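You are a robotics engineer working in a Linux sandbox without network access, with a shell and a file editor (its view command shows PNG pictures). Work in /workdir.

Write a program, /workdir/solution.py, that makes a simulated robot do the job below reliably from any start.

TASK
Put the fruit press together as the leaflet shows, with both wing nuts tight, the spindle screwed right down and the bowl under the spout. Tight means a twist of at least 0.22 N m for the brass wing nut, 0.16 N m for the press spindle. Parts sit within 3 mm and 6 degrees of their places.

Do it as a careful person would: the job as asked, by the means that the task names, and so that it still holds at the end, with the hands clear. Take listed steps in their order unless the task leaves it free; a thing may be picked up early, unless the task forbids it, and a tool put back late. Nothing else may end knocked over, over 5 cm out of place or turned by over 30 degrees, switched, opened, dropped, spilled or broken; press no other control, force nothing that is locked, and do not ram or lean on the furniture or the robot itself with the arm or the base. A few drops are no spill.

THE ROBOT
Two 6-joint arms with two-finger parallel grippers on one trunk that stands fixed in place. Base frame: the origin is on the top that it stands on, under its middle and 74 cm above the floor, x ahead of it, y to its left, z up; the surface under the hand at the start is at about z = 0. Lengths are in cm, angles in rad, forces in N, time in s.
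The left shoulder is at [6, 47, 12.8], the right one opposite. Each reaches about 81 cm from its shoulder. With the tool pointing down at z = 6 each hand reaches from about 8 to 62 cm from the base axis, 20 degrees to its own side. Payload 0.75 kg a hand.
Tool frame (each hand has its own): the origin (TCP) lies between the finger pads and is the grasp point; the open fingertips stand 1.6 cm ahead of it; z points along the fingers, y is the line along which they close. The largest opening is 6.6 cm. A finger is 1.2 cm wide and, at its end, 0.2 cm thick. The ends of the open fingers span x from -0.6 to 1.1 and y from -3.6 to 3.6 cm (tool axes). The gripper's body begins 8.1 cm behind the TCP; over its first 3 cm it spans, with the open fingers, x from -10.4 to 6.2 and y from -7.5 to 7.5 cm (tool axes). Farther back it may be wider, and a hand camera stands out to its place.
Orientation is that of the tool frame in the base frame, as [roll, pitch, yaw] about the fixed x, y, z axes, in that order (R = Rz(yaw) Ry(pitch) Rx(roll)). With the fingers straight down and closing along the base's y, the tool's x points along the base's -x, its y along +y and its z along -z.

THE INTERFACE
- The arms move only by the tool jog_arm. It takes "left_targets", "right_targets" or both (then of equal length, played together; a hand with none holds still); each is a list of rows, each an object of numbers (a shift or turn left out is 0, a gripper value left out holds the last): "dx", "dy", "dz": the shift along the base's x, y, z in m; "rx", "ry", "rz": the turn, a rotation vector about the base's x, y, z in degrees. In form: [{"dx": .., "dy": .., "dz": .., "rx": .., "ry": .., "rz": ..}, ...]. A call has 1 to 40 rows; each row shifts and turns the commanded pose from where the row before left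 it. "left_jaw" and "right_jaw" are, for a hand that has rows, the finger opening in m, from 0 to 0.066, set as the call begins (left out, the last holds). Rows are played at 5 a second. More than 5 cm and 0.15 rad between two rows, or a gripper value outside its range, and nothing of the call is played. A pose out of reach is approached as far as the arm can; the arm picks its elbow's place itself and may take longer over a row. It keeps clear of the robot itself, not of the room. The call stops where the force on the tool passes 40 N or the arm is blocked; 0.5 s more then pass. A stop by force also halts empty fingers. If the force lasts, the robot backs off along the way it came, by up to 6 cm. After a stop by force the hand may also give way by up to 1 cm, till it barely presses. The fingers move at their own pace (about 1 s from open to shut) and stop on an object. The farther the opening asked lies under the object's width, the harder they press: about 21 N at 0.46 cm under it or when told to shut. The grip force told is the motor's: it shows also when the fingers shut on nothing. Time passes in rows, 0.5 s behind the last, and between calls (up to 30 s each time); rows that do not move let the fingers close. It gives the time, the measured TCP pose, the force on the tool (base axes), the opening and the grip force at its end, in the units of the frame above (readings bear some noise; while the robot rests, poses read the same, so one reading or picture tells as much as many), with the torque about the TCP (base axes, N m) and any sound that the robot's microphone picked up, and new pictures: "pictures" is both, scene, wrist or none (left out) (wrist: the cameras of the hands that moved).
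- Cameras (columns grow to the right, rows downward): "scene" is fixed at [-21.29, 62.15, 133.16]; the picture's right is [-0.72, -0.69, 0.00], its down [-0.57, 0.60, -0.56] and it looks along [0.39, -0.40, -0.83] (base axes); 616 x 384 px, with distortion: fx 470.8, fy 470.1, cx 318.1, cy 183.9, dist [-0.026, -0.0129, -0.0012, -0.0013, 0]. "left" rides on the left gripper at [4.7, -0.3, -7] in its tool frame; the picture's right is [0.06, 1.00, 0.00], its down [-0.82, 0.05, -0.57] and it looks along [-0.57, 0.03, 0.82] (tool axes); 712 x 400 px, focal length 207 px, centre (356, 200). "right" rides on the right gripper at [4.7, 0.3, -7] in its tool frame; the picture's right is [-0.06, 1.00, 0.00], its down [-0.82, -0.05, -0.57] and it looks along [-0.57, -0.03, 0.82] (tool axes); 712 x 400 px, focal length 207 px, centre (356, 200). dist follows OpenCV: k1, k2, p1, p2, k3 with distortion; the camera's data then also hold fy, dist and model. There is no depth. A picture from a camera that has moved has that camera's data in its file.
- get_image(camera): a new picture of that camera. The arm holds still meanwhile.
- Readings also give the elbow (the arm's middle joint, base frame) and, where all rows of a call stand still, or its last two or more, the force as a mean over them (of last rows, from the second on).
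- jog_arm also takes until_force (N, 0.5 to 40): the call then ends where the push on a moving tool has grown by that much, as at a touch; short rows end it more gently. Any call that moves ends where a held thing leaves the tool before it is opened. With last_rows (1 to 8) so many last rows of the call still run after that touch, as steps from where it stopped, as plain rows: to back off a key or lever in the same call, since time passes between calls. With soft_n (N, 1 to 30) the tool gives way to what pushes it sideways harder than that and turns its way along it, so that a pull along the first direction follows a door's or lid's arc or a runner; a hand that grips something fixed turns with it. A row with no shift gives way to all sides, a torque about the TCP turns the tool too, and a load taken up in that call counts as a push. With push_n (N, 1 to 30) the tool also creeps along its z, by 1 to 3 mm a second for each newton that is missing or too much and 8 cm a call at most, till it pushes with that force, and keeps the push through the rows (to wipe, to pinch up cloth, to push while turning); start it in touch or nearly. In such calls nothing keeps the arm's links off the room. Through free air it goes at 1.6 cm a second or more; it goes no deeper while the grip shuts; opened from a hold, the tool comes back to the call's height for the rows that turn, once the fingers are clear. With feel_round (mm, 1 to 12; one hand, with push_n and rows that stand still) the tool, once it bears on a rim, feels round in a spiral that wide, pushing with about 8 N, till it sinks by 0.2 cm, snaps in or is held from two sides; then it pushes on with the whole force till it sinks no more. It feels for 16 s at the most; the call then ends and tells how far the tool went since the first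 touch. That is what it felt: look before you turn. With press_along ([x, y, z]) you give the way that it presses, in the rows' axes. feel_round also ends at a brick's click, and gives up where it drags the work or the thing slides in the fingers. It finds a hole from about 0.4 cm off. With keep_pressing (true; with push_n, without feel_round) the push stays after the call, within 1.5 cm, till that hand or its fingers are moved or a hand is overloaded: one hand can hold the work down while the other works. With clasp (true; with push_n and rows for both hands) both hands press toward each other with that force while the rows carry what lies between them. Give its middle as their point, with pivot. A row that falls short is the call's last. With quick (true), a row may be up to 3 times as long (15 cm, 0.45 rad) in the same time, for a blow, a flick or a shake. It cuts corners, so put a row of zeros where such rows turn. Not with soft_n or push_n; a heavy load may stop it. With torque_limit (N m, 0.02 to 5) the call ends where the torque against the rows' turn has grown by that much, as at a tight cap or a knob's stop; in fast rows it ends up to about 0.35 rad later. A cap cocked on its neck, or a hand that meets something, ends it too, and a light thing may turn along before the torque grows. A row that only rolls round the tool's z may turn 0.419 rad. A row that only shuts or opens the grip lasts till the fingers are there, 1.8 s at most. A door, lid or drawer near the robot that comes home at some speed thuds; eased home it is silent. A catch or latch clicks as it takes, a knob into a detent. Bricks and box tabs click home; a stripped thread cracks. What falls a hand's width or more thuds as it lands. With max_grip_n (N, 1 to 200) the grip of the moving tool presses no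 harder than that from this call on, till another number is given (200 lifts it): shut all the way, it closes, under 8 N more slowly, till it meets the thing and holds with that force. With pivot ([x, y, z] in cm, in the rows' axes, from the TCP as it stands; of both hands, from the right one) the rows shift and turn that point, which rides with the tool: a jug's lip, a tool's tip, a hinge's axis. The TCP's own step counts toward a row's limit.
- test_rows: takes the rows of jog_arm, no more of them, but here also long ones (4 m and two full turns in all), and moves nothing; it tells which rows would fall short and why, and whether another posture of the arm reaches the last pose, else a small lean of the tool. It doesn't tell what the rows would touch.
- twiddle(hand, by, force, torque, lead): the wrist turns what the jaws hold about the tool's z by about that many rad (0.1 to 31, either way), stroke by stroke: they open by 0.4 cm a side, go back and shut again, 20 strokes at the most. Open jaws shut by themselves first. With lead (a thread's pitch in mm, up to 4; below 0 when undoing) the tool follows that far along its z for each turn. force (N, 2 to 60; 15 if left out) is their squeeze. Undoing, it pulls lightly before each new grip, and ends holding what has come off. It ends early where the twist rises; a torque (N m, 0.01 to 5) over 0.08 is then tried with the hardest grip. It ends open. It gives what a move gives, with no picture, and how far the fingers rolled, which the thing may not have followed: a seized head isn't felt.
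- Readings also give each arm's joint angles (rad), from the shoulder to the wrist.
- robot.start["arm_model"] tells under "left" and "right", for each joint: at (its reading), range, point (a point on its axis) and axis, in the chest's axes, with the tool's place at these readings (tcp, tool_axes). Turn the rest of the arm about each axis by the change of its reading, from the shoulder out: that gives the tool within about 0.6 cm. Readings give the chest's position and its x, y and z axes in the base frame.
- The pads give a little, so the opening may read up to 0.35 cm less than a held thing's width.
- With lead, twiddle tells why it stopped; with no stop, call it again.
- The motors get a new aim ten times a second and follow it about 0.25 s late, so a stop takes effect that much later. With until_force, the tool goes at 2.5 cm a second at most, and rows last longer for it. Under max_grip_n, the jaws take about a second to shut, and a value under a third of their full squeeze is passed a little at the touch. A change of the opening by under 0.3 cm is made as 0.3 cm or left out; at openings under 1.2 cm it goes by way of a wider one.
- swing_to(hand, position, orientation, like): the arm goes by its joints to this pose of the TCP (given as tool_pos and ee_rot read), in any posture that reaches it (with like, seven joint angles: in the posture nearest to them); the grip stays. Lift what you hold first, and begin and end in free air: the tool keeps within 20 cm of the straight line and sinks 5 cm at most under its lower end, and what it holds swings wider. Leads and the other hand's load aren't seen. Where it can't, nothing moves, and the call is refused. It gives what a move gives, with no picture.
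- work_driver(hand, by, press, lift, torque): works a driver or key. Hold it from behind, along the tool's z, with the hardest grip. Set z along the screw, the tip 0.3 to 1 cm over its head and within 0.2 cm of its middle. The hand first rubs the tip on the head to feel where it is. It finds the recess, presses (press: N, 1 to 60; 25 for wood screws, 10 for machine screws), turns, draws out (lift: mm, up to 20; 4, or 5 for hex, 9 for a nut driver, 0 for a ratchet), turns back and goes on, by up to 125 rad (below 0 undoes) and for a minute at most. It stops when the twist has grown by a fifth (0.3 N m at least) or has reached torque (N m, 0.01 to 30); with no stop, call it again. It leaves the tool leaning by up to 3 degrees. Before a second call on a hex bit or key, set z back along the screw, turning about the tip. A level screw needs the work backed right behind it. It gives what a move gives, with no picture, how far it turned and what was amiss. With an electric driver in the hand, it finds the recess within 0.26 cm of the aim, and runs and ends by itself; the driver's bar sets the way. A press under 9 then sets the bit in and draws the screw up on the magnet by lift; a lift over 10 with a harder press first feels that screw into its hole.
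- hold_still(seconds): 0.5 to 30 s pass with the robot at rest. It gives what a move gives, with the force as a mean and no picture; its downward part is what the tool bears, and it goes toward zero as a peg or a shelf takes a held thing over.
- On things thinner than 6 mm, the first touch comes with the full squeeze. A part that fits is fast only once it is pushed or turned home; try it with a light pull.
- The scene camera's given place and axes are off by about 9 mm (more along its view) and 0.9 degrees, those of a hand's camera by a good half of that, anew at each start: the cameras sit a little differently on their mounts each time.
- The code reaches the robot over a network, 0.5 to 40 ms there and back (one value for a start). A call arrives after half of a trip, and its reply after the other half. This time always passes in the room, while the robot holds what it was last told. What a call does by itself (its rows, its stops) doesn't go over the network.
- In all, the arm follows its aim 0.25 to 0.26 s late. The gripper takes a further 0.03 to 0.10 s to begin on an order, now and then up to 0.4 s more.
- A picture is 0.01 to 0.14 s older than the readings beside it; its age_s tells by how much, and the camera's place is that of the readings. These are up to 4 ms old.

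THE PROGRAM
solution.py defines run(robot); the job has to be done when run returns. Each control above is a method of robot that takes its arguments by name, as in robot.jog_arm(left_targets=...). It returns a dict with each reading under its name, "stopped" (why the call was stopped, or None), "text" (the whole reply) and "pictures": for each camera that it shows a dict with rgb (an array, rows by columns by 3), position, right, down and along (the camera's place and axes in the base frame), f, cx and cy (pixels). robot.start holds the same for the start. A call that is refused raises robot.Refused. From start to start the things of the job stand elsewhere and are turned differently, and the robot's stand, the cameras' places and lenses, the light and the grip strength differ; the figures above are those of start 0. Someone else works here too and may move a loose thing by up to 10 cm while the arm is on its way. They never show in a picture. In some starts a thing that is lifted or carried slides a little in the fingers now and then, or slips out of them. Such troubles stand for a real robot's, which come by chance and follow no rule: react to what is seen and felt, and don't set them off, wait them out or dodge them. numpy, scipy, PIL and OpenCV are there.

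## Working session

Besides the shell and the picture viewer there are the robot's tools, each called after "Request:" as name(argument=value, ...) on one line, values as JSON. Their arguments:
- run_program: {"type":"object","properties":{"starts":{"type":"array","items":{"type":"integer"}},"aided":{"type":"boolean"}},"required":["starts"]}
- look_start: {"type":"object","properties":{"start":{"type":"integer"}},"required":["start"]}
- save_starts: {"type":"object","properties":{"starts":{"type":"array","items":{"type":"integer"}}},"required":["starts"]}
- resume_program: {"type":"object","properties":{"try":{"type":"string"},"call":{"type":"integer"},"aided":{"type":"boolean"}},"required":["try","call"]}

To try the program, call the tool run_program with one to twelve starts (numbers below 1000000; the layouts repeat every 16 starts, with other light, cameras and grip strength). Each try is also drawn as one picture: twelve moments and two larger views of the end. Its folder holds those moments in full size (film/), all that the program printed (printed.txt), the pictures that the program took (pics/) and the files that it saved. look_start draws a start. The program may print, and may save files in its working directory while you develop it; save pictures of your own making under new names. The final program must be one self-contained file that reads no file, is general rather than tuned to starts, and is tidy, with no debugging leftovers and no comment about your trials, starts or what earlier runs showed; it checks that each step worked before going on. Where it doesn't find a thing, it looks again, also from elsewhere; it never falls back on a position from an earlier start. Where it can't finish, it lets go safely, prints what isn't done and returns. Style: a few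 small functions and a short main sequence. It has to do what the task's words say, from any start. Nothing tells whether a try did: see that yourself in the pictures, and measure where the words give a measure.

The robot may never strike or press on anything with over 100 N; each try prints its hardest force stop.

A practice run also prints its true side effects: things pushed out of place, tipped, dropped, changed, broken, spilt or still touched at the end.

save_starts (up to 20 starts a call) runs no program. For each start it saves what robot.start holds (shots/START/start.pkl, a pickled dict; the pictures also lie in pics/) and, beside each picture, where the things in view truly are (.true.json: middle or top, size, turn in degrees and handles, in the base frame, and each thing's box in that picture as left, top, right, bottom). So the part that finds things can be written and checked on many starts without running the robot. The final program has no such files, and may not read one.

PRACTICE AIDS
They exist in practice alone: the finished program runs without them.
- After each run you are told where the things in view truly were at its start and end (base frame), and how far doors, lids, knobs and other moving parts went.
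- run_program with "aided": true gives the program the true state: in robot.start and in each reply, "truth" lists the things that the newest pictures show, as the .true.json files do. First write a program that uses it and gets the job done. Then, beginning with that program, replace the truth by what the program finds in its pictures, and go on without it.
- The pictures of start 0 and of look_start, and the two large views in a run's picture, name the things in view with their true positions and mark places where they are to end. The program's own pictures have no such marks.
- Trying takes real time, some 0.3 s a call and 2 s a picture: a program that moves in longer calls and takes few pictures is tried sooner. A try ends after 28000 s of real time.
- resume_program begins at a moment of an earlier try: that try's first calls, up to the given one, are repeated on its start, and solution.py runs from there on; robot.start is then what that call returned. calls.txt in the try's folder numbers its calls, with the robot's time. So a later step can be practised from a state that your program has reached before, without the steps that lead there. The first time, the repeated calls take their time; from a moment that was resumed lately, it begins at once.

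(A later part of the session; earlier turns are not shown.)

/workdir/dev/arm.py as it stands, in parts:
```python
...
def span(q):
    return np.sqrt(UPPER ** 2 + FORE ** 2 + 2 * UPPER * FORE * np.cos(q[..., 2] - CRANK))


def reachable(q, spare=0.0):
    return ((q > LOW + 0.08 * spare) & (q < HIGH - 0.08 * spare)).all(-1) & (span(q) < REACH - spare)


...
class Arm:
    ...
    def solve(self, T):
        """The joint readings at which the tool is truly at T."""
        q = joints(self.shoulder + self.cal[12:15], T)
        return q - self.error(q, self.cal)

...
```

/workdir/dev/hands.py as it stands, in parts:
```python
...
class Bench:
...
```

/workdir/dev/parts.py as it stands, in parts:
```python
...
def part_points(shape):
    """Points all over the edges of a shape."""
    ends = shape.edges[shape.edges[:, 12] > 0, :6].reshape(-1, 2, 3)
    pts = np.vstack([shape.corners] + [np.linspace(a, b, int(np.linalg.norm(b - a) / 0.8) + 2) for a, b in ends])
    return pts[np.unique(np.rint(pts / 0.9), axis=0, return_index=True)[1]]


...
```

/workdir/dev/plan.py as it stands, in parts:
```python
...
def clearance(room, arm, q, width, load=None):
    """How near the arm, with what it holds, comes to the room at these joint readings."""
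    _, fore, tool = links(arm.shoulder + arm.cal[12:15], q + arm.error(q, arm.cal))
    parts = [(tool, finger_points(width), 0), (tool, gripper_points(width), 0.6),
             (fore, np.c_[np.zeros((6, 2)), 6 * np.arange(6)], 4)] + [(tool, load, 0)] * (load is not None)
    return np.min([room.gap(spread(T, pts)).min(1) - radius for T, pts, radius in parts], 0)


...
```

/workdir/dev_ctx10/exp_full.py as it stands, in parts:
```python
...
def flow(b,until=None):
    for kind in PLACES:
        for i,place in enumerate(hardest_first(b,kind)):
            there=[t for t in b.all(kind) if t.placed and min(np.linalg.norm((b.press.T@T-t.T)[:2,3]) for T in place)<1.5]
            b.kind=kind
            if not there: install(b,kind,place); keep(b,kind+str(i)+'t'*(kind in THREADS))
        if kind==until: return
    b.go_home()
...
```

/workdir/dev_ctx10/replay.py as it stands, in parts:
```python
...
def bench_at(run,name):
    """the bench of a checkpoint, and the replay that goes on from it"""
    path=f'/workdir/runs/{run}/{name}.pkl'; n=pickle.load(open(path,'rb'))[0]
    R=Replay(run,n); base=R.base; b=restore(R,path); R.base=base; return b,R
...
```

```bash
cd /workdir/dev; cat hands.py
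```

```text
from plan import *
from dbg import *  # dev

# ---------------------------------------------------------------- the work bench: looking, taking, setting down

SURVEY = (((24, 53, 30), 15, 0), ((43, 52, 29), 0, 8), ((38, 30, 30), -25, 12), ((14, 28, 30), -50, 0),
          ((16, 8, 29), -10, 15), ((28, 12, 30), -55, 15), ((38, 20, 29), -85, 20))
SECOND_SURVEY = (((20, 16, 30), -30, 22), ((24, 26, 32), -65, 25), ((36, 8, 30), -35, 14), ((46, 28, 30), -10, 24),
                 ((42, 50, 30), 45, 20), ((22, 50, 32), 70, 20), ((12, 22, 32), -110, 0), ((30, 40, 34), -15, -8))
KINDS = ('staves', 'stand', 'grid', 'plate', 'block', 'hoop', 'beam', 'nut', 'nut', 'bowl', 'spindle')
PRESS_PLAY = (0.3, 0.3, 0.3, 0.008, 0.008, 0.008)
NEW_GRASP = np.array([0.1, 0.1, 0.15, 0.02, 0.012, 0.02])
SLID_GRASP = np.array([0.03, 0.03, 0.6, 0.02, 0.08, 0.02])
ANY_GRASP = np.array([0.5, 0.15, 0.5, 0.06, 0.1, 0.04])


class Bench:
    def __init__(self, robot):
        self.link = Link(robot)
        self.arms = [Arm(self.link, name) for name in ('left', 'right')]
        self.things, self.press, self.extent = [], None, None

    def all(self, kind):
        return [thing for thing in self.things if thing.kind == kind]

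    def others(self, *without):
        return [thing for thing in self.things if thing not in without and thing.kind not in ('mast', 'leaflet')]

    def bodies(self, *without):
        return [thing.body for thing in self.others(*without)]

    def room(self, *without):
        return Room([thing.body for thing in self.things if thing not in without], self.extent)

    def home(self, arm):
        return aimed((24, arm.side * 49, 30), 0)

    def tour(self, stops):
        """Pictures from high above everything, by one arm after the other."""
        views = []
        for arm in self.arms:
            arm.sweep([arm.solve(self.home(arm))], jaw=6.6)
        for arm in self.arms:
            for (x, y, z), yaw, tilt in stops:
                arm.sweep([arm.solve(aimed((x, arm.side * y, z), arm.side * yaw, tilt))], hold=2, pictures='wrist')
                views.append(arm.view())
            arm.sweep([arm.solve(self.home(arm))])
        return views

    def locate(self, views):
        """Learn the arms' errors and the places of things from views; returns what wasn't found."""
        for arm in self.arms:
            fit_mount(arm, [view for view in views if view.arm is arm][:4])
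        self.press = Thing('press', find_press(self.arms, views))
        self.things, missing = [self.press], list(KINDS)
        if self.press.T is None or calibrate(self.arms, views, self.things, (12, 8, 6, 4, 3)) < 0.45:
            return ['press']
        self.extent = table_extent(views)
        for _ in range(2):
            chart = Chart(views, (-4, self.extent[0, 1]), self.extent[1])
            for kind in list(missing):
                thing = find(kind, chart, self.things)
                if thing:
                    self.things.append(thing)
                    missing.remove(kind)
            calibrate(self.arms, views, self.things, (8, 5, 3, 3))
            if not missing:
                self.things.append(Thing('leaflet', find_leaflet(chart)))
                break
        return missing

    def survey(self):
        """Look over the table, a second time from elsewhere if something is missing."""
        views = self.tour(SURVEY)
        missing = self.locate(views) and self.locate(views + self.tour(SECOND_SURVEY))
        if missing:
            raise Mishap('not found: ' + ', '.join(missing))
        rack = self.all('staves')[0]
        self.things.remove(rack)
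        self.things += [Thing('rack', rack.T), Thing('mast', UPRIGHT)]
        self.things += [Thing('stave', rack.T @ slot) for slot in SLOTS]

    def overlook(self, p, spare=None):
        """Pictures of a point's surroundings from above, from as many sides as the arms reach."""
        views = []
        for arm in self.arms:
            away = np.degrees(np.arctan2(*(p - arm.shoulder)[1::-1]))
            for side in (-1, 1):
                poses = [aimed(put(at(*p[:2], 0, away), (-back, 8 * side, 28)), away - 20 * side, tilt)
                         for back, tilt in ((6, 0), (10, 12), (16, 25))]
                q = arm.solve(np.array(poses))
                good = reachable(q, 0.5) & (clearance(self.room(spare), arm, q, 6.6) > 1.5)
                if good.any():
                    self.travel(arm, poses[good.argmax()], spare, 6.6)
                    views.append(arm.look())
        return views

    def refit(self, thing, views):
        """The pose of a thing that is still on the press, perhaps leaning, or back in its holder; else None."""
        middle, others = pose(thing.middle), self.bodies(thing)
        leaning = [middle @ at(yaw=yaw) @ turn('x', lean) @ at(yaw=-yaw) @ inv(middle) @ thing.T
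                   for lean in (20, 40) for yaw in range(0, 360, 45)]
        for holder, guesses, play in [(self.press, [thing.T], PROPPED), (self.all('rack')[0], [thing.origin], IN_SLOT),
                                      (self.all('stand')[0], [thing.origin], ROLLED), (self.press, leaning, PROPPED)]:
            if holder.covers(guesses[0][:3, 3]):
                T, support = best_fit(views, thing.shape, guesses, play, others)
                note('REFIT', thing.kind, len(guesses), support, evidence(views, thing.shape, T, others), change(thing.T, T), truth(thing))  # dev
                if support > 0.42 and believed(views, thing.kind, T, support, others):
                    return T
        return None

    def seek(self, thing, views, xs, ys):
        """The pose of a thing that lies anyhow on the table, the press's board or the rack, or None."""
        falls, others = [fall.rest for fall in FALLS.get(thing.kind, ())], self.others(thing)
        for base in (None, self.press, *self.all('rack')):
            level = LEVELS[base.kind][0] if base else 0
            chart = Chart(views, xs, ys, 0.3, self.bodies(thing), level)
            found = find(thing.kind, chart, others, falls, others, base)
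            if found:
                return found.T
        return None

    def relocate(self, thing):
        """Look for a thing round where it was last seen, then all over the table."""
        views, (x, y, _) = self.overlook(thing.middle, thing), thing.middle
        if self.press.covers(thing.middle):
            for view in views:
                view.T = self.press.T @ inv(self.sight(view)) @ view.T
        T = self.refit(thing, views)
        if T is None:
            T = self.seek(thing, views, (x - 24, x + 24), (y - 24, y + 24))
        for stops in (SURVEY, SECOND_SURVEY):
            if T is None:
                self.go_home(thing)
                views += self.tour(stops)
                T = self.seek(thing, views, (-4, self.extent[0, 1]), self.extent[1])
        if T is None:
            note('RELOCATE', thing.kind, 'LOST', truth(thing))  # dev
            raise Mishap(f'the {thing.kind} is lost')
        thing.T = T
        note('RELOCATE', thing.kind, thing.middle, 't%d' % np.degrees(np.arccos(T[2, 2])), truth(thing))  # dev
        for view in views[:4]: show(view, [thing.body], self.bodies(thing), tag='_%d' % views.index(view))  # dev

    def go_home(self, spare=None, but=None):
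        for arm in self.arms:
            if arm is not but and np.linalg.norm((arm.tool - self.home(arm))[:3, 3]) > 6:
                self.go(arm, self.home(arm), spare)

    def travel(self, arm, T, spare=None, jaw=None):
        """Bring the tool to T by a way that touches nothing (but spare), the other arm out of the way."""
        self.go_home(spare, arm)
        self.go(arm, T, spare, jaw)

    def go(self, arm, T, spare=None, jaw=None):
        load = put(arm.grasp, part_points(arm.held.shape)) if arm.held else None
        goal, room = arm.solve(T), self.room(arm.held, spare)
        for _ in range(3):
            legs = reachable(goal, -0.5) and route(room, arm, goal, max(arm.width, jaw or 0), load)
            if not legs:
                raise Mishap('no free way')
            starts = [arm.q] + [q for q, _ in legs]
            path = [arm.spaced([a, b], np.clip(1.6 * gap, 0.7, 4)) for a, (b, gap) in zip(starts, legs)]
            note('travel', arm.name, [round(float(g), 1) for _, g in legs], sum(map(len, path)))  # dev
            stopped = arm.play(np.vstack(path), jaw=jaw)
            if stopped != FELL_SHORT:
                break
            if span(arm.q) > REACH:
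                arm.play([arm.q + [0, -0.2, 0.4, 0, -0.2, 0]])
        self.check(stopped)

    def check(self, stopped):
        if stopped:
            raise Mishap(stopped)

    def spot(self, arm, thing, seen=None):
        """Look at a thing from near by, where it may just have been seen, and correct its pose.

        Returns how it appears from here."""
        view, lean = arm.look(), 0.03 if thing.kind == 'spindle' else 0.008
        guesses, reaches = ([thing.T], (16, 10, 6, 3, 3)) if seen is None else ([thing.T, seen], (8, 5, 3, 3))
        T, support = best_fit([view], thing.shape, guesses, (1, 1, 0.15, lean, lean, 0.2), self.bodies(thing), reaches)
        note('spot', thing.kind, support, change(thing.T, T))  # dev
        show(view, [(thing.shape, T)], self.bodies(thing))  # dev
        if support < 0.35:
            raise Gone(f'the {thing.kind} is not where it was')
        thing.T = on_table(thing.T, [*(T - thing.T)[:2, 3], step_of(T @ inv(thing.T))[5]])
        return T

    def take(self, arm, thing, grip):
        """Grasp a thing and lift it clear."""
        starts = [thing.T @ grip.T @ at(z=-back) for back in (8, 6, 4, BACK)]
        q = arm.solve(np.array(starts))
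        roomy = reachable(q) & (clearance(self.room(), arm, q, 6.6) > 0.8)
        self.travel(arm, starts[roomy.argmax() if roomy.any() else -1], jaw=6.6 if roomy.any() else grip.opening)
        seen = self.spot(arm, thing)
        self.check(arm.slide(seen @ grip.T @ at(z=-BACK), 1.2, jaw=grip.opening, hold=3))
        seen = self.spot(arm, thing, seen)
        T = at(z=max(0, (thing.T - seen)[2, 3])) @ seen @ grip.T
        arm.settle(T @ at(z=0.2 - BACK), within=0.1)
        arrived = not arm.slide(T @ at(z=-0.4), 0.6) and arm.settle(T, within=0.1, tries=3) < 0.5
        note('at grasp', change(T, arm.tool), arm.force)  # dev
        if arm.force[2] > 8:
            arm.slide(at(z=0.15) @ arm.tool)
        if arrived:
            arm.play([], hold=1, jaw=0)
            arm.play([], hold=2)
        note('width', arm.width)  # dev
        if not -0.5 < arm.width - grip.width < 0.3:
            arm.play([], hold=4, jaw=grip.opening)
            arm.slide(T @ at(z=-BACK))
            raise Mishap(f'the fingers missed the {thing.kind}')
        off = step_of(inv(arm.tool @ pose(PAD)) @ seen @ grip.T @ pose(PAD))
        arm.grasp = pose(PAD) @ nudge(off * [1, 0, 1, 0, 1, 0]) @ inv(grip.T @ pose(PAD))
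        arm.held, arm.grip, thing.origin = thing, grip, thing.T
        self.check(arm.slide(at(z=LIFT[thing.kind]) @ T, 0.6))
        self.inspect(arm, NEW_GRASP)

    def inspect(self, arm, play=NEW_GRASP / 5):
        """Look how the held thing sits in the fingers, where it may have slid; returns the view."""
        view, tool, thing = arm.look(), arm.tool, arm.held
        pads = tool @ pose(PAD) @ spin(1, np.arctan2(-tool[2, 0], -tool[2, 2]))

        def attempt(sigma, doubt, drop=0.0, pitch=0.0, yaw=0.0):
            guess = pads @ nudge([0, 0, drop, 0, pitch, yaw]) @ inv(pads) @ tool @ arm.grasp
            reaches = (14, 9, 5, 3, 3) if doubt else (6, 4, 3)
            T, support = fit([view], thing.shape, guess, sigma, self.bodies(thing), pads, reaches)
            return T, support - doubt

        fits = [attempt(play, 0), attempt(SLID_GRASP, 0.03), attempt(SLID_GRASP, 0.03, 0.7)]
        fits.append(attempt(ANY_GRASP, 0.1, 0.3))
        if max(support for _, support in fits) < 0.42:
            fits += [attempt(ANY_GRASP, 0.1, 0, *turned) for turned in itertools.product((-0.25, 0, 0.25), repeat=2)]
        T, support = max(fits, key=lambda found: found[1])
        note('held' if T is fits[0][0] else 'SLID', np.array([f[1] for f in fits]), change(np.eye(4), inv(pads) @ T @ inv(tool @ arm.grasp) @ pads), hang(arm))  # dev
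        show(view, [(thing.shape, T)], self.bodies(thing))  # dev
        if support < 0.25 or not arm.holds:
            raise Mishap(f'the {thing.kind} is not in the fingers as it should be')
        arm.grasp, thing.T = inv(tool) @ T, T
        return view

    def sight(self, view):
        """Where the press appears in a view, which shows the small errors of the arm's present posture."""
        T, support = fit([view], self.press.shape, self.press.T, PRESS_PLAY, self.bodies(self.press),
                         self.press.T @ at(z=10), (10, 6, 3, 3))
        note('press', support, change(self.press.T @ at(z=10), T @ at(z=10)))  # dev
        show(view, [(self.press.shape, T)] + [a.held.body for a in self.arms if a.held], self.bodies(self.press))  # dev
        view.arm.sightings.append(T if support > 0.3 else self.press.T)
        return view.arm.sightings[-1]

    def consensus(self, arm, place):
        """The pose of the press that an arm's last two sightings and all its earlier ones agree on, round a place."""
        near = self.press.T @ pose(place[:3, 3])
        steps = [step_of(inv(near) @ T @ pose(place[:3, 3])) for T in arm.sightings]
        return near @ nudge(np.median([*steps[-2:], np.median(steps, 0)], 0)) @ pose(-place[:3, 3])

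    def hover(self, arm, goal, tries=4):
        """Line the held thing up with a pose."""
        T, foot = goal @ inv(arm.grasp), arm.grasp[:3, 3]
        if not reachable(arm.solve(T), -0.5):
            raise Mishap('out of reach')
        if np.linalg.norm(put(arm.tool, foot) - put(T, foot)) > 0.3:
            self.check(arm.slide(T, 0.5))
        arm.settle(T, foot, tries=tries, lever=max(3, arm.held.shape.corners[:, 0].max()))
        note('hover', change(goal, arm.tool @ arm.grasp), truth(arm.held, self.press))  # dev

    def lower(self, arm, T, heights, lag=0.35):
        """Bring the held thing straight down to T by way of these heights over it; False if it sticks."""
        for height in heights:
            self.check(arm.slide(at(z=height) @ T @ inv(arm.grasp), 0.3))
            note('lower', height, change(T, arm.tool @ arm.grasp), arm.force, truth(arm.held, self.press))  # dev
            if (arm.tool @ arm.grasp)[2, 3] - T[2, 3] > max(height, 0) + lag:
                return False
        return True

    def release(self, arm):
        """Open the fingers and draw them back."""
        arm.held.T, arm.held = arm.tool @ arm.grasp, None
        arm.play([], hold=5, jaw=arm.grip.opening)
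        self.check(arm.slide(arm.tool @ at(z=-BACK), 0.7))

    def set_down(self, arm, T, look=True):
        """Put the held thing on the table. One that is let go leaning has to be found anew."""
        thing = arm.held
        self.travel(arm, at(z=2) @ T @ inv(arm.grasp))
        if look:
            self.inspect(arm)
        self.hover(arm, at(z=0.5 if look else 1.5) @ T, 1)
        self.lower(arm, T, [-0.1] if look else [0.9, 0.4, -0.1])
        self.release(arm)
        thing.T = T
        if 0.05 < abs(T[2, 2]) < 0.95:
            self.relocate(thing)
        else:
            self.spot(arm, thing)

    def put_away(self, arm):
        """Put the held thing down where there is room, if need be where it came from."""
        thing, room = arm.held, self.room(arm.held)
        stops = stopovers(room, thing.shape, RESTS[thing.kind][0][0], range(0, 360, 20)) + [thing.origin]
        cost = effort(room, arm, thing.kind, stops, [arm.grip._replace(T=inv(arm.grasp))])[:, 0]
        cost += [np.linalg.norm((T @ inv(arm.grasp) - arm.tool)[:3]) / 20 for T in stops]
        cost[-1] = min(cost[-1] + 5, 99)
        for k in cost.argsort()[:3]:
            try:
                return self.set_down(arm, stops[k], look=k == cost.argmin())
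            except Mishap:
                if not (arm.held and arm.holds):
                    raise

    def shove(self, thing):
        """Push a thing that can't be grasped where it lies into the open."""
        ways = shoves(self.room(), self.room(thing), self.arms, thing)
        _, arm, tools = min(ways, key=lambda way: way[0], default=(0, None, None))
        if tools is None or self.press.covers(thing.middle) and thing.middle[2] > FLOOR:
            raise Mishap(f'the {thing.kind} is out of reach')
        note('SHOVE', arm.name, tools[1][:3, 3], tools[-1][:3, 3])  # dev
        self.travel(arm, tools[0], jaw=0)
        arm.settle(tools[0], within=0.1)
        if arm.reach(tools[1], 0.6):
            arm.slide(tools[-1], 0.6)
        self.check(arm.slide(at(z=4) @ arm.tool))
        self.relocate(thing)

    def recover(self, thing):
        """After a mishap: empty the hands and find the thing again."""
        for arm in self.arms:
            if arm.held:
                arm.play([], hold=3)
                thing.T = arm.tool @ arm.grasp
                if arm.holds:
                    try:
                        return self.put_away(arm)
                    except Mishap:
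                        pass
                arm.held = None
                arm.slide(at(z=2) @ arm.tool)
        self.relocate(thing)

    def measure(self, arm, thing, guesses, play=(0.4, 0.4, 0.4, 0.06, 0.06, 0.1)):
        """Look at a thing on the press; its pose and the guesses at it are in the press's frame."""
        view = arm.look()
        seen = self.sight(view)
        T, support = best_fit([view], thing.shape, seen @ np.array(guesses), play, self.bodies(thing), (12, 8, 5, 3, 3))
        note('measure', thing.kind, support, (inv(seen) @ T)[:3, 3], yaw_of(inv(seen) @ T), np.degrees(np.arccos(T[2, 2])), truth(thing, self.press))  # dev
        show(view, [(thing.shape, T), (self.press.shape, seen)], self.bodies(thing, self.press))  # dev
        if support < 0.3:
            raise Gone(f'the {thing.kind} is not where it was put')
        thing.T = self.press.T @ inv(seen) @ T
        return inv(seen) @ T
```

```bash
cd /workdir/dev; cat plan.py; cat exp.py; cat exp_full.py; cat rep.py; cat fin.py
```

```text
import itertools
from collections import namedtuple
from sight import *
from scipy.sparse.csgraph import dijkstra

# ---------------------------------------------------------------- keeping clear


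class Room:
    """A map of heights that tells how near a point comes to anything."""
    CELL, CORNER = 0.2, np.array([-20.0, -100.0])
    STEPS = np.array([0, 1, 2, 4, 6, 9, 13, 18, 25, 35])

    def __init__(self, bodies, extent):
        height = np.zeros((600, 1000), np.float32)
        for corners in sorted((put(T, s['corners']) for shape, T in bodies for s in shape.solids),
                              key=lambda c: c[:, 2].max()):
            ji = np.rint((corners[:, :2] - self.CORNER)[:, ::-1] / self.CELL * 16).astype(np.int32)
            cv2.fillConvexPoly(height, cv2.convexHull(ji), float(corners[:, 2].max()), shift=4)
        back, right = ((np.array([extent[0, 1] + 0.5, extent[1, 0] - 4]) - self.CORNER) / self.CELL).astype(int)
        height[back:], height[:, :max(right, 0)] = 200, 200
        layers = [height]
        for grow in np.diff(self.STEPS):
            layers.append(cv2.dilate(layers[-1], cv2.getStructuringElement(cv2.MORPH_ELLIPSE, (2 * grow + 1,) * 2)))
        self.layers = np.stack(layers, -1)

    def gap(self, pts):
        ij = np.clip(np.rint((pts[..., :2] - self.CORNER) / self.CELL).astype(int), 0, [599, 999])
        above = pts[..., 2:].astype(np.float32) - self.layers[ij[..., 0], ij[..., 1]]
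        return np.minimum(above, (self.STEPS * self.CELL + 0.05).astype(np.float32)).max(-1)


def lattice(xs, ys, zs, step):
    """Points on the faces of a box."""
    axes = [np.linspace(*s, int(np.ceil(abs(s[1] - s[0]) / step)) + 1) for s in (xs, ys, zs)]
    pts = np.stack(np.meshgrid(*axes), -1).reshape(-1, 3)
    return pts[((pts == pts.min(0)) | (pts == pts.max(0))).any(1)]


def finger_points(width):
    rim = [np.r_[s, (s + np.roll(s, 1, 0))[::2] / 2] for s in (FINGER_TIP + [0, 0, 0.15], FINGER_ROOT)]
    pts = np.vstack([rim[0] + share * (rim[1] - rim[0]) for share in (0, 0.1, 0.22, 0.36, 0.52, 0.72, 1)])
    pts = pts + [0, width / 2, 0]
    return np.r_[pts, pts * [1, -1, 1]]


def gripper_points(width):
    roots = lattice((-2.3, 3), (width / 2 + 0.6, width / 2 + 3.2), (-4.8, -7.5), 2.7)
    rail = lattice((-3.4, 6), (-7.4, 7.4), (-8.3, -11.5), 2.5)
    housing = lattice((-10.8, -4), (-2.7, 2.7), (-9.7, -14.5), 2.8)
    return np.r_[roots, roots * [1, -1, 1], rail, housing, lattice((-3.5, 3.5), (-3.5, 3.5), (-14, -21), 3.6)]


def spread(poses, pts):
    return np.einsum('nij,kj->nki', poses[:, :3, :3], pts) + poses[:, None, :3, 3]


def clearance(room, arm, q, width, load=None):
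    """How near the arm, with what it holds, comes to the room at these joint readings."""
    _, fore, tool = links(arm.shoulder + arm.cal[12:15], q + arm.error(q, arm.cal))
    parts = [(tool, finger_points(width), 0), (tool, gripper_points(width), 0.6),
             (fore, np.c_[np.zeros((6, 2)), 6 * np.arange(6)], 4)] + [(tool, load, 0)] * (load is not None)
    return np.min([room.gap(spread(T, pts)).min(1) - radius for T, pts, radius in parts], 0)


def cramp(arm, q):
    """The cost of bringing the knuckles so near the arm's own base that the robot may stop short."""
    knuckles = spread(links(arm.shoulder, q)[2], [[0, -3, -2.8], [0, 3, -2.8]]) - arm.shoulder - [0.8, 0, -10.9]
    return 2.5 * np.clip(16.3 - np.linalg.norm(knuckles, axis=2).min(1), 0, 5)


def route(room, arm, goal, width, load):
    """A roomy way to the goal: joint readings, and the least clearance of each leg. None if there is none."""
    ends = np.array([arm.q, goal])
    nodes = [ends]
    for T in arm.place(ends):
        home = np.r_[unit((arm.shoulder - T[:3, 3])[:2]), 0]
        aside = np.cross(home, [0, 0, 1])
        shifts = [[0, 0, up] + back * home for up, back in ((2, 0), (5, 0), (10, 0), (4, 3), (9, 4), (14, 9), (20, 16))]
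        shifts += [-d * T[:3, 2] for d in (3, 7, 13)] + [[0, 0, 2] + 3 * d for d in (aside, -aside, home, -home)]
        nodes.append(arm.solve(np.array([pose(shift) @ T for shift in shifts])))
    nodes.append([[waist, -0.15, 1.45, 0, 1.5, roll] for waist, roll in ends[:, [0, 5]]])
    nodes = np.vstack(nodes)
    free = clearance(room, arm, nodes, width, load)
    nodes = nodes[(np.arange(len(nodes)) < 2) | reachable(nodes) & (free > 0.3)]
    length = np.linalg.norm((nodes[:, None] - nodes) * [45, 45, 35, 15, 20, 10], axis=2) + 1.5
    stretch = 40 * np.clip(span(nodes) - REACH + 1.5, 0, 2)
    cost, least = length + stretch + stretch[:, None], {}
    while True:
        before = dijkstra(cost, indices=0, return_predecessors=True)[1]
        way = [1]
        while way[0] > 0:
            way.insert(0, before[way[0]])
        if way[0] < 0:
            return None
        legs = list(zip(way, way[1:]))
        if all(leg in least for leg in legs):
            return [(nodes[b], least[a, b]) for a, b in legs]
        for a, b in set(legs) - set(least):
            gaps = clearance(room, arm, np.linspace(nodes[a], nodes[b], int(length[a, b] / 0.8) + 3), width, load)
            floor = min([0.3] + [free[k] - 0.1 for k in (a, b) if k < 2])
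            least[a, b] = least[b, a] = gaps.min()
            crowding = 12 * np.mean(np.clip(1 - gaps / 3, 0, 1) ** 2)
            cost[a, b] = cost[b, a] = cost[a, b] + length[a, b] * crowding if gaps.min() > floor else np.inf


# ---------------------------------------------------------------- choosing how to take a part

PAD = np.array([0.28, 0, 1.15])
TILTS = (-8, 0, 8, 16, 24, 32, 40, 48, 56)
Grip = namedtuple('Grip', 'T width opening cost')


def grips(low, yaws, width, opening, turns=(0,), tilts=TILTS, cost=0.0, rest=UPRIGHT, best=6, ease=25):
    """Tool poses in a part's frame that bring the fingertips down to the point low, the part lying as in rest."""
    found = []
    for turned, yaw, tilt in itertools.product(turns, yaws, tilts):
        p = np.add(low, [0, 0, 0.55 * np.cos(np.radians(tilt)) + 0.57 * abs(np.sin(np.radians(tilt)))])
        T = at(yaw=turned) @ inv(rest) @ aimed(p, yaw, tilt) @ pose(-PAD)
        found.append(Grip(T, width, opening, cost + ((tilt - best) / ease) ** 2))
    return found


GRIPS = dict(
    grid=grips((0, 0, 0.45), (0, 180), 1.4, 3.2),
    plate=grips((0, 0, 1.8), range(0, 360, 15), 3.14, 5.4),
    block=grips((0, 0, 0.5), range(0, 360, 90), 4.6, 6.4),
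    stave=grips((0, 0, 6), (90, 270), 1.2, 2.6, ease=19) + grips((0, 0, 6.3), (0, 180), 4.4, 5.2, cost=1.5, ease=19)
    + grips((0, 1.1, 6), (90, 270), 1.2, 2.6, (0, 180), cost=0.7, ease=19),
    hoop=grips((7.28, 0, 0.75), (90, 270), 1.15, 2.8, range(0, 360, 45), TILTS[:4]),
    beam=grips((0, 0, 0.25), (0, 180), 3, 4.8) + grips((3, 0, 0.25), (0, 180), 3, 4.8, (0, 180), cost=1.5),
    nut=grips((0, 0, 0.25), (0, 180), 1.84, 3.4, tilts=TILTS[:7], ease=18)
    + grips((0, 0, 0.9), (90, 270), 4.46, 5.7, tilts=(-24, -16, *TILTS[:4]), cost=5),
    spindle=grips((0, 0, 5.1), (0, 180), 2.2, 3.8)
    + grips((-0.9, 0, 0.3), (180,), 1.4, 2.6, (0, 180), (-8, 0, 10, 20, 28, 36), 0, LYING, 28)
    + grips((-0.9, 0, 0.3), (0,), 1.4, 2.6, (0, 180), (8, 0, -10, -20, -28, -36), 0.5, LYING, -28)
    + sum((grips((2.2, y, 0.4), (90, 270), 1.2, 2.6, (0, 180), (-10, 5, 20), 4, LYING) for y in (-2.2, 2.2)), []),
    bowl=grips((0, 0, 1.4), range(0, 360, 15), 5.5, 6.6))
NUDGES = [grip for radius, cost in ((6.45, 0), (7.7, 4))  # one pad meets the hoop from outside, or a stave from inside
          for grip in grips((radius, 0, 0.85), (90, 270), 2.8, 3.8, range(0, 360, 45), TILTS[:4], cost)]
LIFT = dict(grid=2, plate=2, block=1.5, stave=3, hoop=2, beam=3.8, nut=1.2, spindle=1.5, bowl=0.5)
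BACK = 2.8
Fall = namedtuple('Fall', 'rest righted grips')


def tipped(kind, deg, yaw):
    """How a thing, turned by yaw, stands on the table when it is tipped by so many degrees toward x."""
    T = turn('y', deg) @ turn('z', yaw)
    corners = put(T, SHAPES[kind].corners)
    return pose([*(corners.min(0) + corners.max(0))[:2] / -2, -corners[:, 2].min()]) @ T


def fall(kind, deg, yaw, heights, width, opening, left=0):
    """A way to lie fallen over, the pose from which the thing stands again, and its grips at heights along it.

    The steep grips at the first height swing it up; the others only carry it."""
    rest = tipped(kind, deg, yaw)
    z = max(0.15, put(rest, SHAPES[kind].corners)[:, 2].max() - 1.8)
    found = [grips((put(rest, (0, 0, height))[0], 0, z), (0, 180), width, opening, rest=rest, ease=40, cost=0.3 * k,
                   tilts=(0, 12, 24) + (42, 48, 52, 56) * (k == 0)) for k, height in enumerate(heights)]
    return Fall(rest, tipped(kind, left, yaw), sum(found, []))


def rolled(deg, left, lows, width, opening):
    """A way for the beam to lie rolled over, the pose from which it rolls back, and its grips at the points lows."""
    rest = tipped('beam', deg, 90)
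    found = [grips(low, (90, 270), width, opening, rest=rest, tilts=(0, 12, 24)) for low in lows]
    return Fall(rest, tipped('beam', left, 90), sum(found, []))


FALLS = dict(beam=[rolled(90, 45, [(-0.43, y, 1.6) for y in (-2.6, 2.6)], 1.35, 2.6),
                   rolled(180, 125, [(0, 0, 1.1)], 3, 3.9)],
             stave=[fall('stave', 90, 0, (6, 4, 1.5, 7.2), 4.4, 5.6), fall('stave', 90, 90, (6, 4, 1, 7.2), 1.2, 2.6)],
             block=[fall('block', 90, 0, [1.4], 4.6, 6)],
             nut=[fall('nut', 90, 90, [1.55], 4.46, 5.7), fall('nut', 126, 90, [1.55], 4.46, 5.7, 28)])


def effort(room, arm, kind, poses, chosen):
    """What it costs to hold a part at each pose (rows) by each chosen grip (columns); inf where it can't be done."""
    cost = np.full((len(poses), len(chosen)), np.inf)
    for k, grip in enumerate(chosen):
        tools = np.array(poses) @ grip.T
        q = arm.solve(np.stack([tools, at(z=LIFT[kind]) @ tools, tools @ at(z=-BACK)]))
        ok = reachable(q, 0.3).all(0) & (tools[:, 2, 2] < 0.05)
        if ok.any():
            q = q[:, ok]
            gap = [clearance(room, arm, row, grip.opening) for row in q]
            strain = np.clip(span(q).max(0) - REACH + 3, 0, 3) ** 2 / 6 + np.clip(abs(q[0, :, 5]) - 1.9, 0, 1)
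            crowding = 2 * np.clip(1 - np.minimum(gap[1], gap[2]) / 1.5, 0, 1) ** 2
            cost[ok, k] = np.where(np.min(gap, 0) > 0.1, strain + crowding + cramp(arm, q[0]), np.inf)
    return cost


def stopovers(room, shape, rest, yaws):
    """Poses on the table in front of the robot in which a thing can be set down with room round it."""
    free = cv2.distanceTransform((room.layers[..., 0] <= 0).astype(np.uint8), cv2.DIST_L2, 5) * room.CELL
    spots, pts, found = np.mgrid[12:50:1.5, -39:40:1.5].reshape(2, -1).T, part_points(shape), []
    for yaw in yaws:
        i, j = np.rint((spots[:, None] + put(at(yaw=yaw) @ rest, pts)[:, :2] - room.CORNER) / room.CELL).astype(int).T
        gap = free[i, j].min(0)
        merit = [np.minimum(gap, 7) - 0.12 * np.hypot(*((spots - (22, y)) * (1, 2)).T) for y in (0, -15, 15, -30, 30)]
        best = {np.where(gap > 1.5, m, -99).argmax() for m in merit}
        found += [at(*spots[k], 0, yaw) @ rest for k in best if gap[k] > 1.5]
    return found


def hops(room, arms, thing, chosen, goals, stops, shunned):
    """The cheapest way to one of the goals, by way of stops: its cost and its first arm, grip and pose's index."""
    poses = [thing.T, *goals, *stops]
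    cost = np.hstack([effort(room, arm, thing.kind, poses, chosen) for arm in arms])
    extra = np.array([4 + grip.cost + sum(1.5 * (g.width == grip.width) + 3 * (abs(g.T - grip.T)[:3, :3].max() < 0.3)
                                          for a, g in shunned if a is arm) for arm in arms for grip in chosen])
    total, before = dijkstra([(row + cost + extra).min(1) for row in cost], indices=0, return_predecessors=True)
    k = 1 + total[1:1 + len(goals)].argmin()
    best = total[k]
    while before[k] > 0:
        k = before[k]
    option = (cost[0] + cost[k] + extra).argmin()
    return best, arms[option // len(chosen)], chosen[option % len(chosen)], k - 1


PROD_TURNS = np.array([aimed((0, 0, 0), yaw, tilt) @ turn('z', roll) @ at(z=-1.5) for yaw in range(0, 360, 20)
                       for tilt in (0, 15, 30, 45) for roll in (0, 90, 180, 270)[:4 if tilt else 1]])


def prod(rooms, arm, tips):
    """The cost and the tool poses of the easiest way to lead the shut fingertips through points, each in its room."""
    tools = np.array([pose(tip) for tip in tips]) @ PROD_TURNS[:, None]
    tools = tools[reachable(arm.solve(tools), 0.5).all(1)]
    for k, room in enumerate(rooms):
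        tools = tools[clearance(room, arm, arm.solve(tools[:, k]), 0) > 0.15]
    q = arm.solve(tools[:, 1])
    cost = 0.2 * abs(q[:, 5]) + 4 * (1 + tools[:, 1, 2, 2]) + cramp(arm, q)
    return (cost.min(), tools[cost.argmin()]) if len(tools) else (np.inf, None)


def shoves(crowded, room, arms, thing):
    """Ways to push a thing toward an open spot that an arm reaches well: the cost, the arm and the tool's poses.

    The crowded room has the thing in it."""
    pts, middle = put(thing.T, part_points(thing.shape)), thing.middle
    ground = pts[:, 2].min()
    free = cv2.dilate((room.layers[..., 0] < ground + 0.4).astype(np.uint8), np.ones((7, 7), np.uint8))
    free = cv2.distanceTransform(free, cv2.DIST_L2, 5) * room.CELL
    for heading, length in itertools.product(range(0, 360, 15), (3, 7)):
        way = put(at(yaw=heading), (1, 0, 0))
        swept = pts + np.arange(1, length + 1)[:, None, None] * way
        gaps = free[tuple(np.rint((swept[..., :2] - room.CORNER) / room.CELL).astype(int).T)].min(0)
        behind, end = middle + way * (((pts - middle) @ way).min() - 1.1), middle + length * way
        far = min(np.linalg.norm((end - arm.shoulder)[:2]) for arm in arms)
        worth = min(gaps[-1], 8) - 1.5 * max(far - 54, 0) - 0.1 * np.linalg.norm(end - (25, 0, 0))
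        tips = [(*(behind + on * way)[:2], ground + up)
                for on, up in ((0, 4.5), (0, 0.8), (length / 2, 0.8), (length + 1, 0.8))]
        for arm in arms if gaps.all() else ():
            cost, tools = prod((crowded, crowded, room, room), arm, tips)
            yield cost - worth, arm, tools
from exp_full import run
from job import *
from rec import Rec
import traceback
def flow(b,until=None):
    for kind in PLACES:
        for i,place in enumerate(hardest_first(b,kind)):
            there=[t for t in b.all(kind) if t.placed and min(np.linalg.norm((b.press.T@T-t.T)[:2,3]) for T in place)<1.5]
            b.kind=kind
            if not there: install(b,kind,place); keep(b,kind+str(i)+'t'*(kind in THREADS))
        if kind==until: return
    b.go_home()
def run(robot,start=None,until=None,before=None):
    pickle.dump(robot.start,open('start.pkl','wb')); robot=Rec(robot); D.out=open('notes.txt','w')
    if start: b=restore(robot,start)
    else: b=Bench(robot); D.link=b.link
    try:
        b.kind='survey'
        if not start: b.survey(); keep(b,'surveyed')
        if before: before(b)
        flow(b,until)
        print('done')
    except Exception as e:
        traceback.print_exc(file=D.out); note(b.link.reply['text'][:300]); print('FAIL',len(robot.log),b.kind,repr(e))
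    robot.save()
"""compact report of runs: rep.py 025 [starts]"""
import os,sys,glob,re
for d in sorted(glob.glob(f'/workdir/runs/{sys.argv[1]}_*'),key=lambda d:int(d.split('start')[1])):
    if sys.argv[2:] and d.split('start')[1] not in sys.argv[2:]: continue
    L=open(d+'/notes.txt').read().split('\n'); out=[]; ev=[]; pecks=0; strokes=0; cur=''
    for l in L:
        m=re.match(r'\[(\d+)\] (\S+) ?(.*)',l)
        if not m: continue
        i,k,r=m.groups()
        if k=='PLAN':
            w=r.split(); cur=w[0]; pecks=0; out.append('%s%s%s%s'%(cur[:2] if not out or cur[:2]!=last else '',w[2][0].upper() if w[-1]=='True' else w[2][0],w[5],'w'*(w[3]=='4.4'))); last=cur[:2]
        if k=='hover': pecks+=1
        if k=='measure' and pecks: 
            if pecks>2+(cur=='beam')*0: out[-1]+='(%d)'%(pecks-1 if cur!='beam' else pecks//2)
            pecks=0
        if k=='turned': strokes+=1
        if k=='KEPT' and r.endswith('t'): out.append('s%d'%strokes); strokes=0
        if 'for practice' in r or 'thud' in r: continue
        if k in('MISHAP','RELOCATE','DONE','DROP','SHOVE','REFIT','CENTRE') or k=='SLID' and max(abs(float(x)) for x in re.findall(r'-?[0-9.]+',r.split(']')[1]))>6 or k=='!!' and 'torque grew' not in r and 'held thing left' not in r: ev.append('   %s %s %s %s'%(i,cur,k,re.sub(r'\s+',' ',r.replace('; the commanded pose is now the measured one',''))[:130]))
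    print(d.split('/')[-1],' '.join(out)); print('\n'.join(ev[:int(os.environ.get('N',16))]))
"""last true offsets (mm, deg) of the loose parts on the press: fin.py RUN..."""
import sys,pickle,glob,numpy as np,re
for run in sys.argv[1:]:
  for d in sorted(glob.glob(f'/workdir/runs/{run}_*')):
    base,log=pickle.load(open(d+'/log.pkl','rb')); n,b=None,None
    sys.path.insert(0,'/workdir/dev'); import job
    p=pickle.load(open(d+'/surveyed.pkl','rb'))[1].press.T[:2,3]; c0=np.array([31+5*round((p[0]-31)/5),5*round(p[1]/5)])
    out={}
    for c,kw,r in log:
        for t in r.get('truth') or []:
            for k,z,x,per in (('grid',7,0,90),('plate',9,0,0),('block',12.5,0,90),('bowl',2.8,-12.78,0)):
                o=(np.array(t['centre'][:2])-c0-[x,0])*10
                if k in t['name'] and t['centre'][2]>z and np.hypot(*o)<8 and t['centre'][2]<z+.95:
                    out.setdefault(k,[]).append('%.0f,%.0f'%tuple(o)+(' %d°'%((t['yaw']+45)%90-45) if per else ''))
    print(d[-11:],' | '.join(f'{k} {v[min(2,len(v)-1)]} > {v[-1]}' for k,v in out.items()))
```

```bash
cd /workdir/dev; python rep.py 044 74 76 64; for s in 74 76; do grep -n -B8 -A6 "no free way" /workdir/runs/044_start$s/notes.txt | cut -c1-200 | head -24; done
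```

```text
044_start64 grl16 R8 plR8(3) blR8(2) stl8 R16w R32 l8 R0 L32 l8 R8 l0 R8 l8 R16 l8 R0 hol8 R8 beR8 nuR24 s16 R8(4) s14 spR30(2) s13 boR16
   564 hoop CENTRE [0.07 0.06] -14.91 right [-7.11 -2.95 14.47]
   666 nut MISHAP fork stuck [-11.8 0. 10. -19.1 26.3 148.2] [ -8.8 11.3 -14.7]
   761 nut !! '' stopped in row 32 (left hand): the force on the tool passed its limit at 40 N (the readings are from after the stop) []
   764 nut MISHAP fork stuck [-10.2 5.9 13.6 -18. 24.4 167. ] [ -4.8 5.4 -14.1]
   1093 spindle SLID [0.39 0.61 0.28 0.54] [ 0.6 0.4 1.2 -0.7 0.5 -9.3] 
044_start74 grL16(2) plR8(2) blR8 stL16 L24 L8 L40w(8) L24(3) L16 L40 l16w R8 l24 R8(2) hoL16 beR8(8) nuR0 s14 r16 L16 s14 spR16(2) s13 boR24(4)
   327 stave SLID [0.43 0.62 0.6 0.56] [-0.6 -0. 8.5 0.2 2. -0.3] hang -4.9 t0
   354 stave MISHAP no free way T [40. 15.9 7.3] y-59 t0 f3.3
   485 hoop CENTRE [0.04 0.05] -17.38 left [ 2.47 5.96 14.47]
044_start76 grL16(2) plR16 blR24 R24(2) stL24(2) L16(2) L32w l8 R24 L8(2) L8 L16(2) L32 L32 l8w R8 hoL8 L8 beR24 nuR8(2) s14 r8 L8(2) s14 spR21 s15 boR16
   92 block MISHAP the block is not where it was T [ 19.4 -16.3 1.2] y-166 t0 f0.0
   96 block RELOCATE block [ 19.27 -16.55 1.21] t0 T [ 19.4 -16.3 1.2] y-166 t0 f0.0
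   378 stave MISHAP no free way T [33.1 32.4 7.8] y-86 t1 f3.8
   397 stave MISHAP no free way T [22.2 30.3 7.1] y-179 t0 f3.1
   467 hoop MISHAP the fingers missed the hoop T [57.3 35.6 0.9] y-93 t0 f0.0
   471 hoop RELOCATE hoop [57.84 34.9 0.85] t0 T [57.3 35.6 0.9] y-93 t0 f0.0
   498 hoop CENTRE [0.11 0.16] -18.61 left [ 2.47 5.96 14.47]
   512 hoop CENTRE [0.06 0.11] -18.84 left [ 2.47 5.96 14.47]
210-[343] KEPT stave5
211-[343] PLAN stave 9.06 left 1.2 tilt 40 [-2.61 -6.29  6.4 ] up1.0 True
212-[343] travel left [1.3, 2.7, 3.1] 21
213-[345] spot stave 0.66 [-1.  -0.1  0.5  0.2  0.3 -0.7]
214-[347] spot stave 0.64 [-0.5  0.2  0.8  0.2  0.3 -0.3]
215-[350] at grasp [ 0.1 -0.1  1.9 -0.1 -0.1 -0.4] [ 4.1 -1.5 -0.4]
216-[352] width 1.08
217-[354] held [0.68 0.65 0.57 0.58] [ 0.  -0.1 -0.2 -0.3 -0.6  0.2] hang -4.0 t0
218:[354] MISHAP no free way T [40.  15.9  7.3] y-59 t0 f3.3
219-[355] travel left [1.3, 2.1, 2.1] 16
220-[357] held [0.71 0.68 0.59 0.6 ] [-0.  -0.1 -0.2  0.  -0.1 -0. ] hang -4.2 t1
221-[359] hover [-3.6  1.4 -1.9  0.2  1.  -0.1] T [-11.5  23.7   4.1] y21 t2 f0.1
222-[360] lower -0.1 [ 1.  -0.7  1.9 -0.2 -0.4  0.3] [-0.6  2.6  8. ] T [-11.2  23.5   4. ] y21 t0 f0.0
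223-[363] spot stave 0.66 [ 0.2 -1.1  1.8 -0.2  0.  -0.1]
224-[363] PLAN stave 10.05 left 4.4 tilt 16 [ 12.  -13.5   0. ] up1.0 False
236-[364] KEPT stave6
237-[364] PLAN stave 6.78 left 1.2 tilt 32 [-2.61 -6.29  6.4 ] up1.0 True
238-[364] travel left [0.4, 3.1] 29
239-[366] spot stave 0.67 [ 1.3  2.  -0.7  0.1 -0.1  0.6]
240-[368] spot stave 0.72 [-0.8 -0.   0.5  0.3 -0.2 -0.6]
241-[374] at grasp [-0.4  0.8 -0.4  0.1  0.1 -0.1] [-0.8 -0.2  1.6]
242-[376] width 1.08
243-[378] held [0.63 0.61 0.51 0.53] [ 0.2  0.3 -0.   0.6 -1.3 -0.5] hang -3.9 t1
244:[378] MISHAP no free way T [33.1 32.4  7.8] y-86 t1 f3.8
245-[379] travel left [1.8, 3.1, 2.1] 20
246-[381] held [0.65 0.64 0.59 0.57] [ 0.2  0.  -0.  -0.1  0.   0.1] hang -3.8 t2
247-[383] hover [ 0.5  1.7 -1.  -0.1 -0.3 -0.3] T [-18.8  30.4   4.4] y180 t1 f0.3
248-[384] lower -0.1 [ 1.6  0.1  1.  -0.3 -0.2  0.4] [-2.6  5.3 11.2] T [-18.7  30.3   4. ] y-180 t1 f0.0
249-[387] spot stave 0.72 [ 1.8  2.4  0.5 -0.1  0.1 -0.3]
250-[387] PLAN stave 9.07 left 1.2 tilt 32 [-2.61 -6.29  6.4 ] up1.0 True
251-[387] travel left [1.9, 2.8] 32
252-[389] spot stave 0.7 [ 0.5  0.4  0.4  0.1 -0.2 -0.3]
253-[391] spot stave 0.71 [-0.1 -0.2  1.   0.1 -0.   0.3]
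254-[393] at grasp [ 0.2  0.3 -0.3 -0.2 -0.  -0. ] [-0.2  0.3  0.9]
255-[395] width 1.08
256-[397] held [0.7  0.67 0.56 0.55] [-0.   0.2  0.3  0.1 -0.4 -0.3] hang -3.8 t0
257:[397] MISHAP no free way T [22.2 30.3  7.1] y-179 t0 f3.1
258-[398] travel left [3.1, 2.1] 15
259-[400] held [0.69 0.68 0.54 0.55] [ 0.  -0.  -0.2  0.  -0.   0. ] hang -3.8 t1
```

```bash
cd /workdir/dev; cat q4.py; cat replay.py; cat dbg.py; cat q12.py
```

```text
"""replay from a checkpoint, printing notes in a range of calls: q4.py RUN CHECKPOINT A B"""
from replay import *
import exp_full,hands,job,sys,io
os.chdir('/tmp')
b,R=bench_at(*sys.argv[1:3]); A,B=map(int,sys.argv[3:5]); D.out=io.StringIO()
job.keep=exp_full.keep=lambda *a:None
jog=R.jog_arm; sh=hands.show
def jog_arm(**kw):
    n=len(R.log)+R.base
    D.out=None if n>=A else D.out; hands.show=sh if n>=A else lambda *a,**k:None
    if n>B: sys.exit()
    return jog(**kw)
R.jog_arm=jog_arm
exp_full.flow(b)
"""offline stand-in for the robot: gives back a run's logged replies and pictures"""
import pickle,glob,json,cv2,numpy as np,os
from job import *
def picture(f):
    p=json.load(open(f[:-3]+'json')); p['rgb']=np.ascontiguousarray(cv2.imread(f)[:,:,::-1]); return p
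class Replay:
    class Refused(Exception): pass
    def __init__(s,run,at=0):
        s.dir=d='/workdir/runs/'+run; s.base,s.all=pickle.load(open(d+'/log.pkl','rb'))
        F=sorted(glob.glob(d+'/pics/*_left.png')+glob.glob(d+'/pics/*_right.png'),key=lambda f:int(os.path.basename(f).split('_')[0]))
        first=[f for f in F if os.path.basename(f).startswith('000')]; F=[f for f in F if f not in first]
        idx=[i for i,(c,kw,r) in enumerate(s.all) if kw.get('pictures')]
        assert len(idx)==len(F),(len(idx),len(F)); s.files=dict(zip(idx,F))
        s.log=[None]*(1+at-s.base if at else 1)
        if at: s.start=s.reply(at-s.base-1)
        else:
            n=int(run.split('start')[1]); s.start=pickle.load(open(d+'/start.pkl' if os.path.exists(d+'/start.pkl') else f'/workdir/shots/{n}/start.pkl','rb'))
    def reply(s,i):
        r=dict(s.all[i][2]); r['pictures']={}
        if i in s.files: r['pictures'][s.files[i].split('_')[-1][:-4]]=picture(s.files[i])
        return r
    def jog_arm(s,**kw):
        i=len(s.log)-1; s.log.append(None)
        old=s.all[i][1]; assert set(old)==set(kw),('diverged',i+1+s.base,old.keys(),kw.keys())
        return s.reply(i)
def bench_at(run,name):
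    """the bench of a checkpoint, and the replay that goes on from it"""
    path=f'/workdir/runs/{run}/{name}.pkl'; n=pickle.load(open(path,'rb'))[0]
    R=Replay(run,n); base=R.base; b=restore(R,path); R.base=base; return b,R
def view_at(b,R,call):
    """the view that a call returned"""
    b.link.reply=R.reply(call-R.base-1); name=list(b.link.reply['pictures'])[0]
    return [a for a in b.arms if a.name==name][0].view()
def calls_with_pictures(R,a,z): return [i+1+R.base for i in R.files if a<=i+1+R.base<=z]
"""development helpers: notes and overlay pictures"""
from eye import *
import os,pickle,vw
np.set_printoptions(precision=2,suppress=True,linewidth=200)
class D: n=0; link=None; on=True; out=None; extra=0
def note(*a):
    if D.on: print('[%s]'%(len(D.link.robot.log)-1+D.link.robot.base if D.link else ''),*[round(float(x),2) if isinstance(x,(float,np.floating)) else x for x in a],flush=True,file=D.out)
def change(A,B):
    return np.r_[(B[:3,3]-A[:3,3])*10,np.degrees(step_of(B@inv(A))[3:])].round(1)
def show(v,bodies,others=(),s=1.5,tag=''):
    if not D.on: return
    im=vw.big(vw.up(np.clip(v.rgb,0,255),.7),s)
    for i,(sh,T) in enumerate(bodies):
        L=outline(v,sh,T,bodies[:i]+bodies[i+1:]+list(others),gap=4)
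        for u,w in (v.size-.5-L['uv'])*s-.5: cv2.circle(im,(int(u*4),int(w*4)),3,((255,255,0),(0,255,255),(255,0,255))[i%3],-1,cv2.LINE_AA,2)
    os.makedirs('o',exist_ok=True)
    cv2.imwrite('o/%04d%s.jpg'%(len(D.link.robot.log)-1+D.link.robot.base,tag),im,[1,92])
def keep(bench,name):
    r=bench.link.robot; bench.link.robot=None; rep=bench.link.reply; bench.link.reply=None
    pickle.dump((len(r.log)-1+r.base,bench),open(name+'.pkl','wb')); bench.link.robot=r; bench.link.reply=rep
    note('KEPT',name)
def restore(robot,path):
    n,bench=pickle.load(open(path,'rb')); robot.base=n; bench.link.robot=robot; bench.link.reply=robot.start; D.link=bench.link
    from parts import SHAPES
    for t in bench.things: t.shape=SHAPES[t.kind]; t.origin=getattr(t,'origin',t.T)
    for a in bench.arms: a.sightings=getattr(a,'sightings',[])
    return bench
def nearest_truth(thing,p=None):
    L=[t for t in D.link.reply.get('truth') or [] if thing.kind in t['name']]
    return min(L,key=lambda t:np.linalg.norm(np.array(t['centre'])-(thing.middle if p is None else p)),default=None)
def truth(thing,press=None):
    t=nearest_truth(thing)
    if not t: return ''
    c=np.array(t['centre'])
    if press is not None:
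        p=press.T[:2,3]; c[:2]-=[31+5*round((p[0]-31)/5),5*round(p[1]/5)]
    return 'T %s y%d t%d f%.1f'%(c.round(1),t['yaw'],t['tilt'],t['foot_top_z'][0])
def hang(arm):
    t=nearest_truth(arm.held,arm.tool[:3,3])
    return 'hang %.1f t%d'%(t['centre'][2]-arm.tool[2,3],t['tilt']) if t and np.linalg.norm(t['centre']-arm.tool[:3,3])<9.5 else ''
import glob,re,sys,numpy as np
np.set_printoptions(precision=1,suppress=True,linewidth=200)
for d in sorted(sum((glob.glob(f'/workdir/runs/{r}_*') for r in sys.argv[1:]),[])):
    L=open(d+'/notes.txt').read().split('\n'); rows=[]; 
    for i,l in enumerate(L):
        num=lambda s:[float(x) for x in re.findall(r'-?\d+\.?\d*',s)]
        if '] fork ' in l: f=num(l)
        if '] turned ' in l:
            t=num(l); stuck=any('fork stuck' in x for x in L[i+1:i+3]); rows.append([f[1],t[1],np.hypot(t[2],t[3]),t[4],np.linalg.norm(t[5:8]),stuck])
        if 'KEPT' in l and l.endswith('t') and rows:
            R=np.array(rows); rows=[]
            print(d[-7:],l.split()[-1][:4],'tilt %d-%d'%(R[:,0].min(),R[:,0].max()),'n',len(R),'side med/max %.0f/%.0f'%(np.median(R[:,2]),R[:,2].max()),'up %.0f/%.0f'%(np.median(R[:,3]),R[:,3].max()),'F %.0f/%.0f'%(np.median(R[:,4]),R[:,4].max()),'stuck',int(R[:,5].sum()))
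```

```bash
cd /workdir/dev; cat > v1.py <<'EOF'
from replay import *
import exp_full,hands,job,sys,io,plan as P
os.chdir('/tmp')
b,R=bench_at(*sys.argv[1:3]); D.out=io.StringIO()
job.keep=exp_full.keep=lambda *a:None; hands.show=lambda *a,**k:None
go=Bench.go
def g(self,arm,T,spare=None,jaw=None):
    try: return go(self,arm,T,spare,jaw)
    except Mishap as m:
        load = put(arm.grasp, part_points(arm.held.shape)) if arm.held else None
        goal, room = arm.solve(T), self.room(arm.held, spare)
        print(m,'goal q',goal,'span',span(goal),'reach',reachable(goal,-0.5),'clear',clearance(room,arm,np.array([arm.q,goal]),arm.width,load),'noload',clearance(room,arm,np.array([arm.q,goal]),arm.width))
        print('start q',arm.q,span(arm.q))
        pickle.dump((room,arm.q,goal,load,arm.width,T),open('/tmp/nofree.pkl','wb'))
        for up in (0,1,2,3,5): 
            q=arm.solve(at(z=up)@T); print(up,span(q),clearance(room,arm,q[None],arm.width,load))
        sys.exit()
Bench.go=g
exp_full.flow(b)
EOF
python v1.py 044_start76 stave6; python v1.py 044_start74 stave5
```

```text
no free way goal q [-1.15  0.77  0.67  0.41  1.34 -0.73] span 58.91517594118475 reach True clear [1.72 0.28] noload [3.05 1.85]
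start q [-0.76 -0.3   2.39  0.66  0.78 -1.2 ] 27.78141055498331
0 58.91517594118475 [0.28]
1 59.28808998875527 [0.45]
2 59.67567926309573 [0.45]
3 60.077754209735225 [0.45]
5 60.58532091549954 [0.25]
no free way goal q [-1.28  0.81  0.65  0.55  1.28 -0.94] span 59.05528450925916 reach True clear [1.25 0.25] noload [1.85 1.85]
start q [-0.49  0.64  1.15 -0.59  1.75  2.13] 53.786893698419306
0 59.05528450925916 [0.25]
1 59.401824409072745 [0.45]
2 59.76394086120277 [0.45]
3 60.141998084697796 [0.45]
5 60.58518484209553 [0.25]
```

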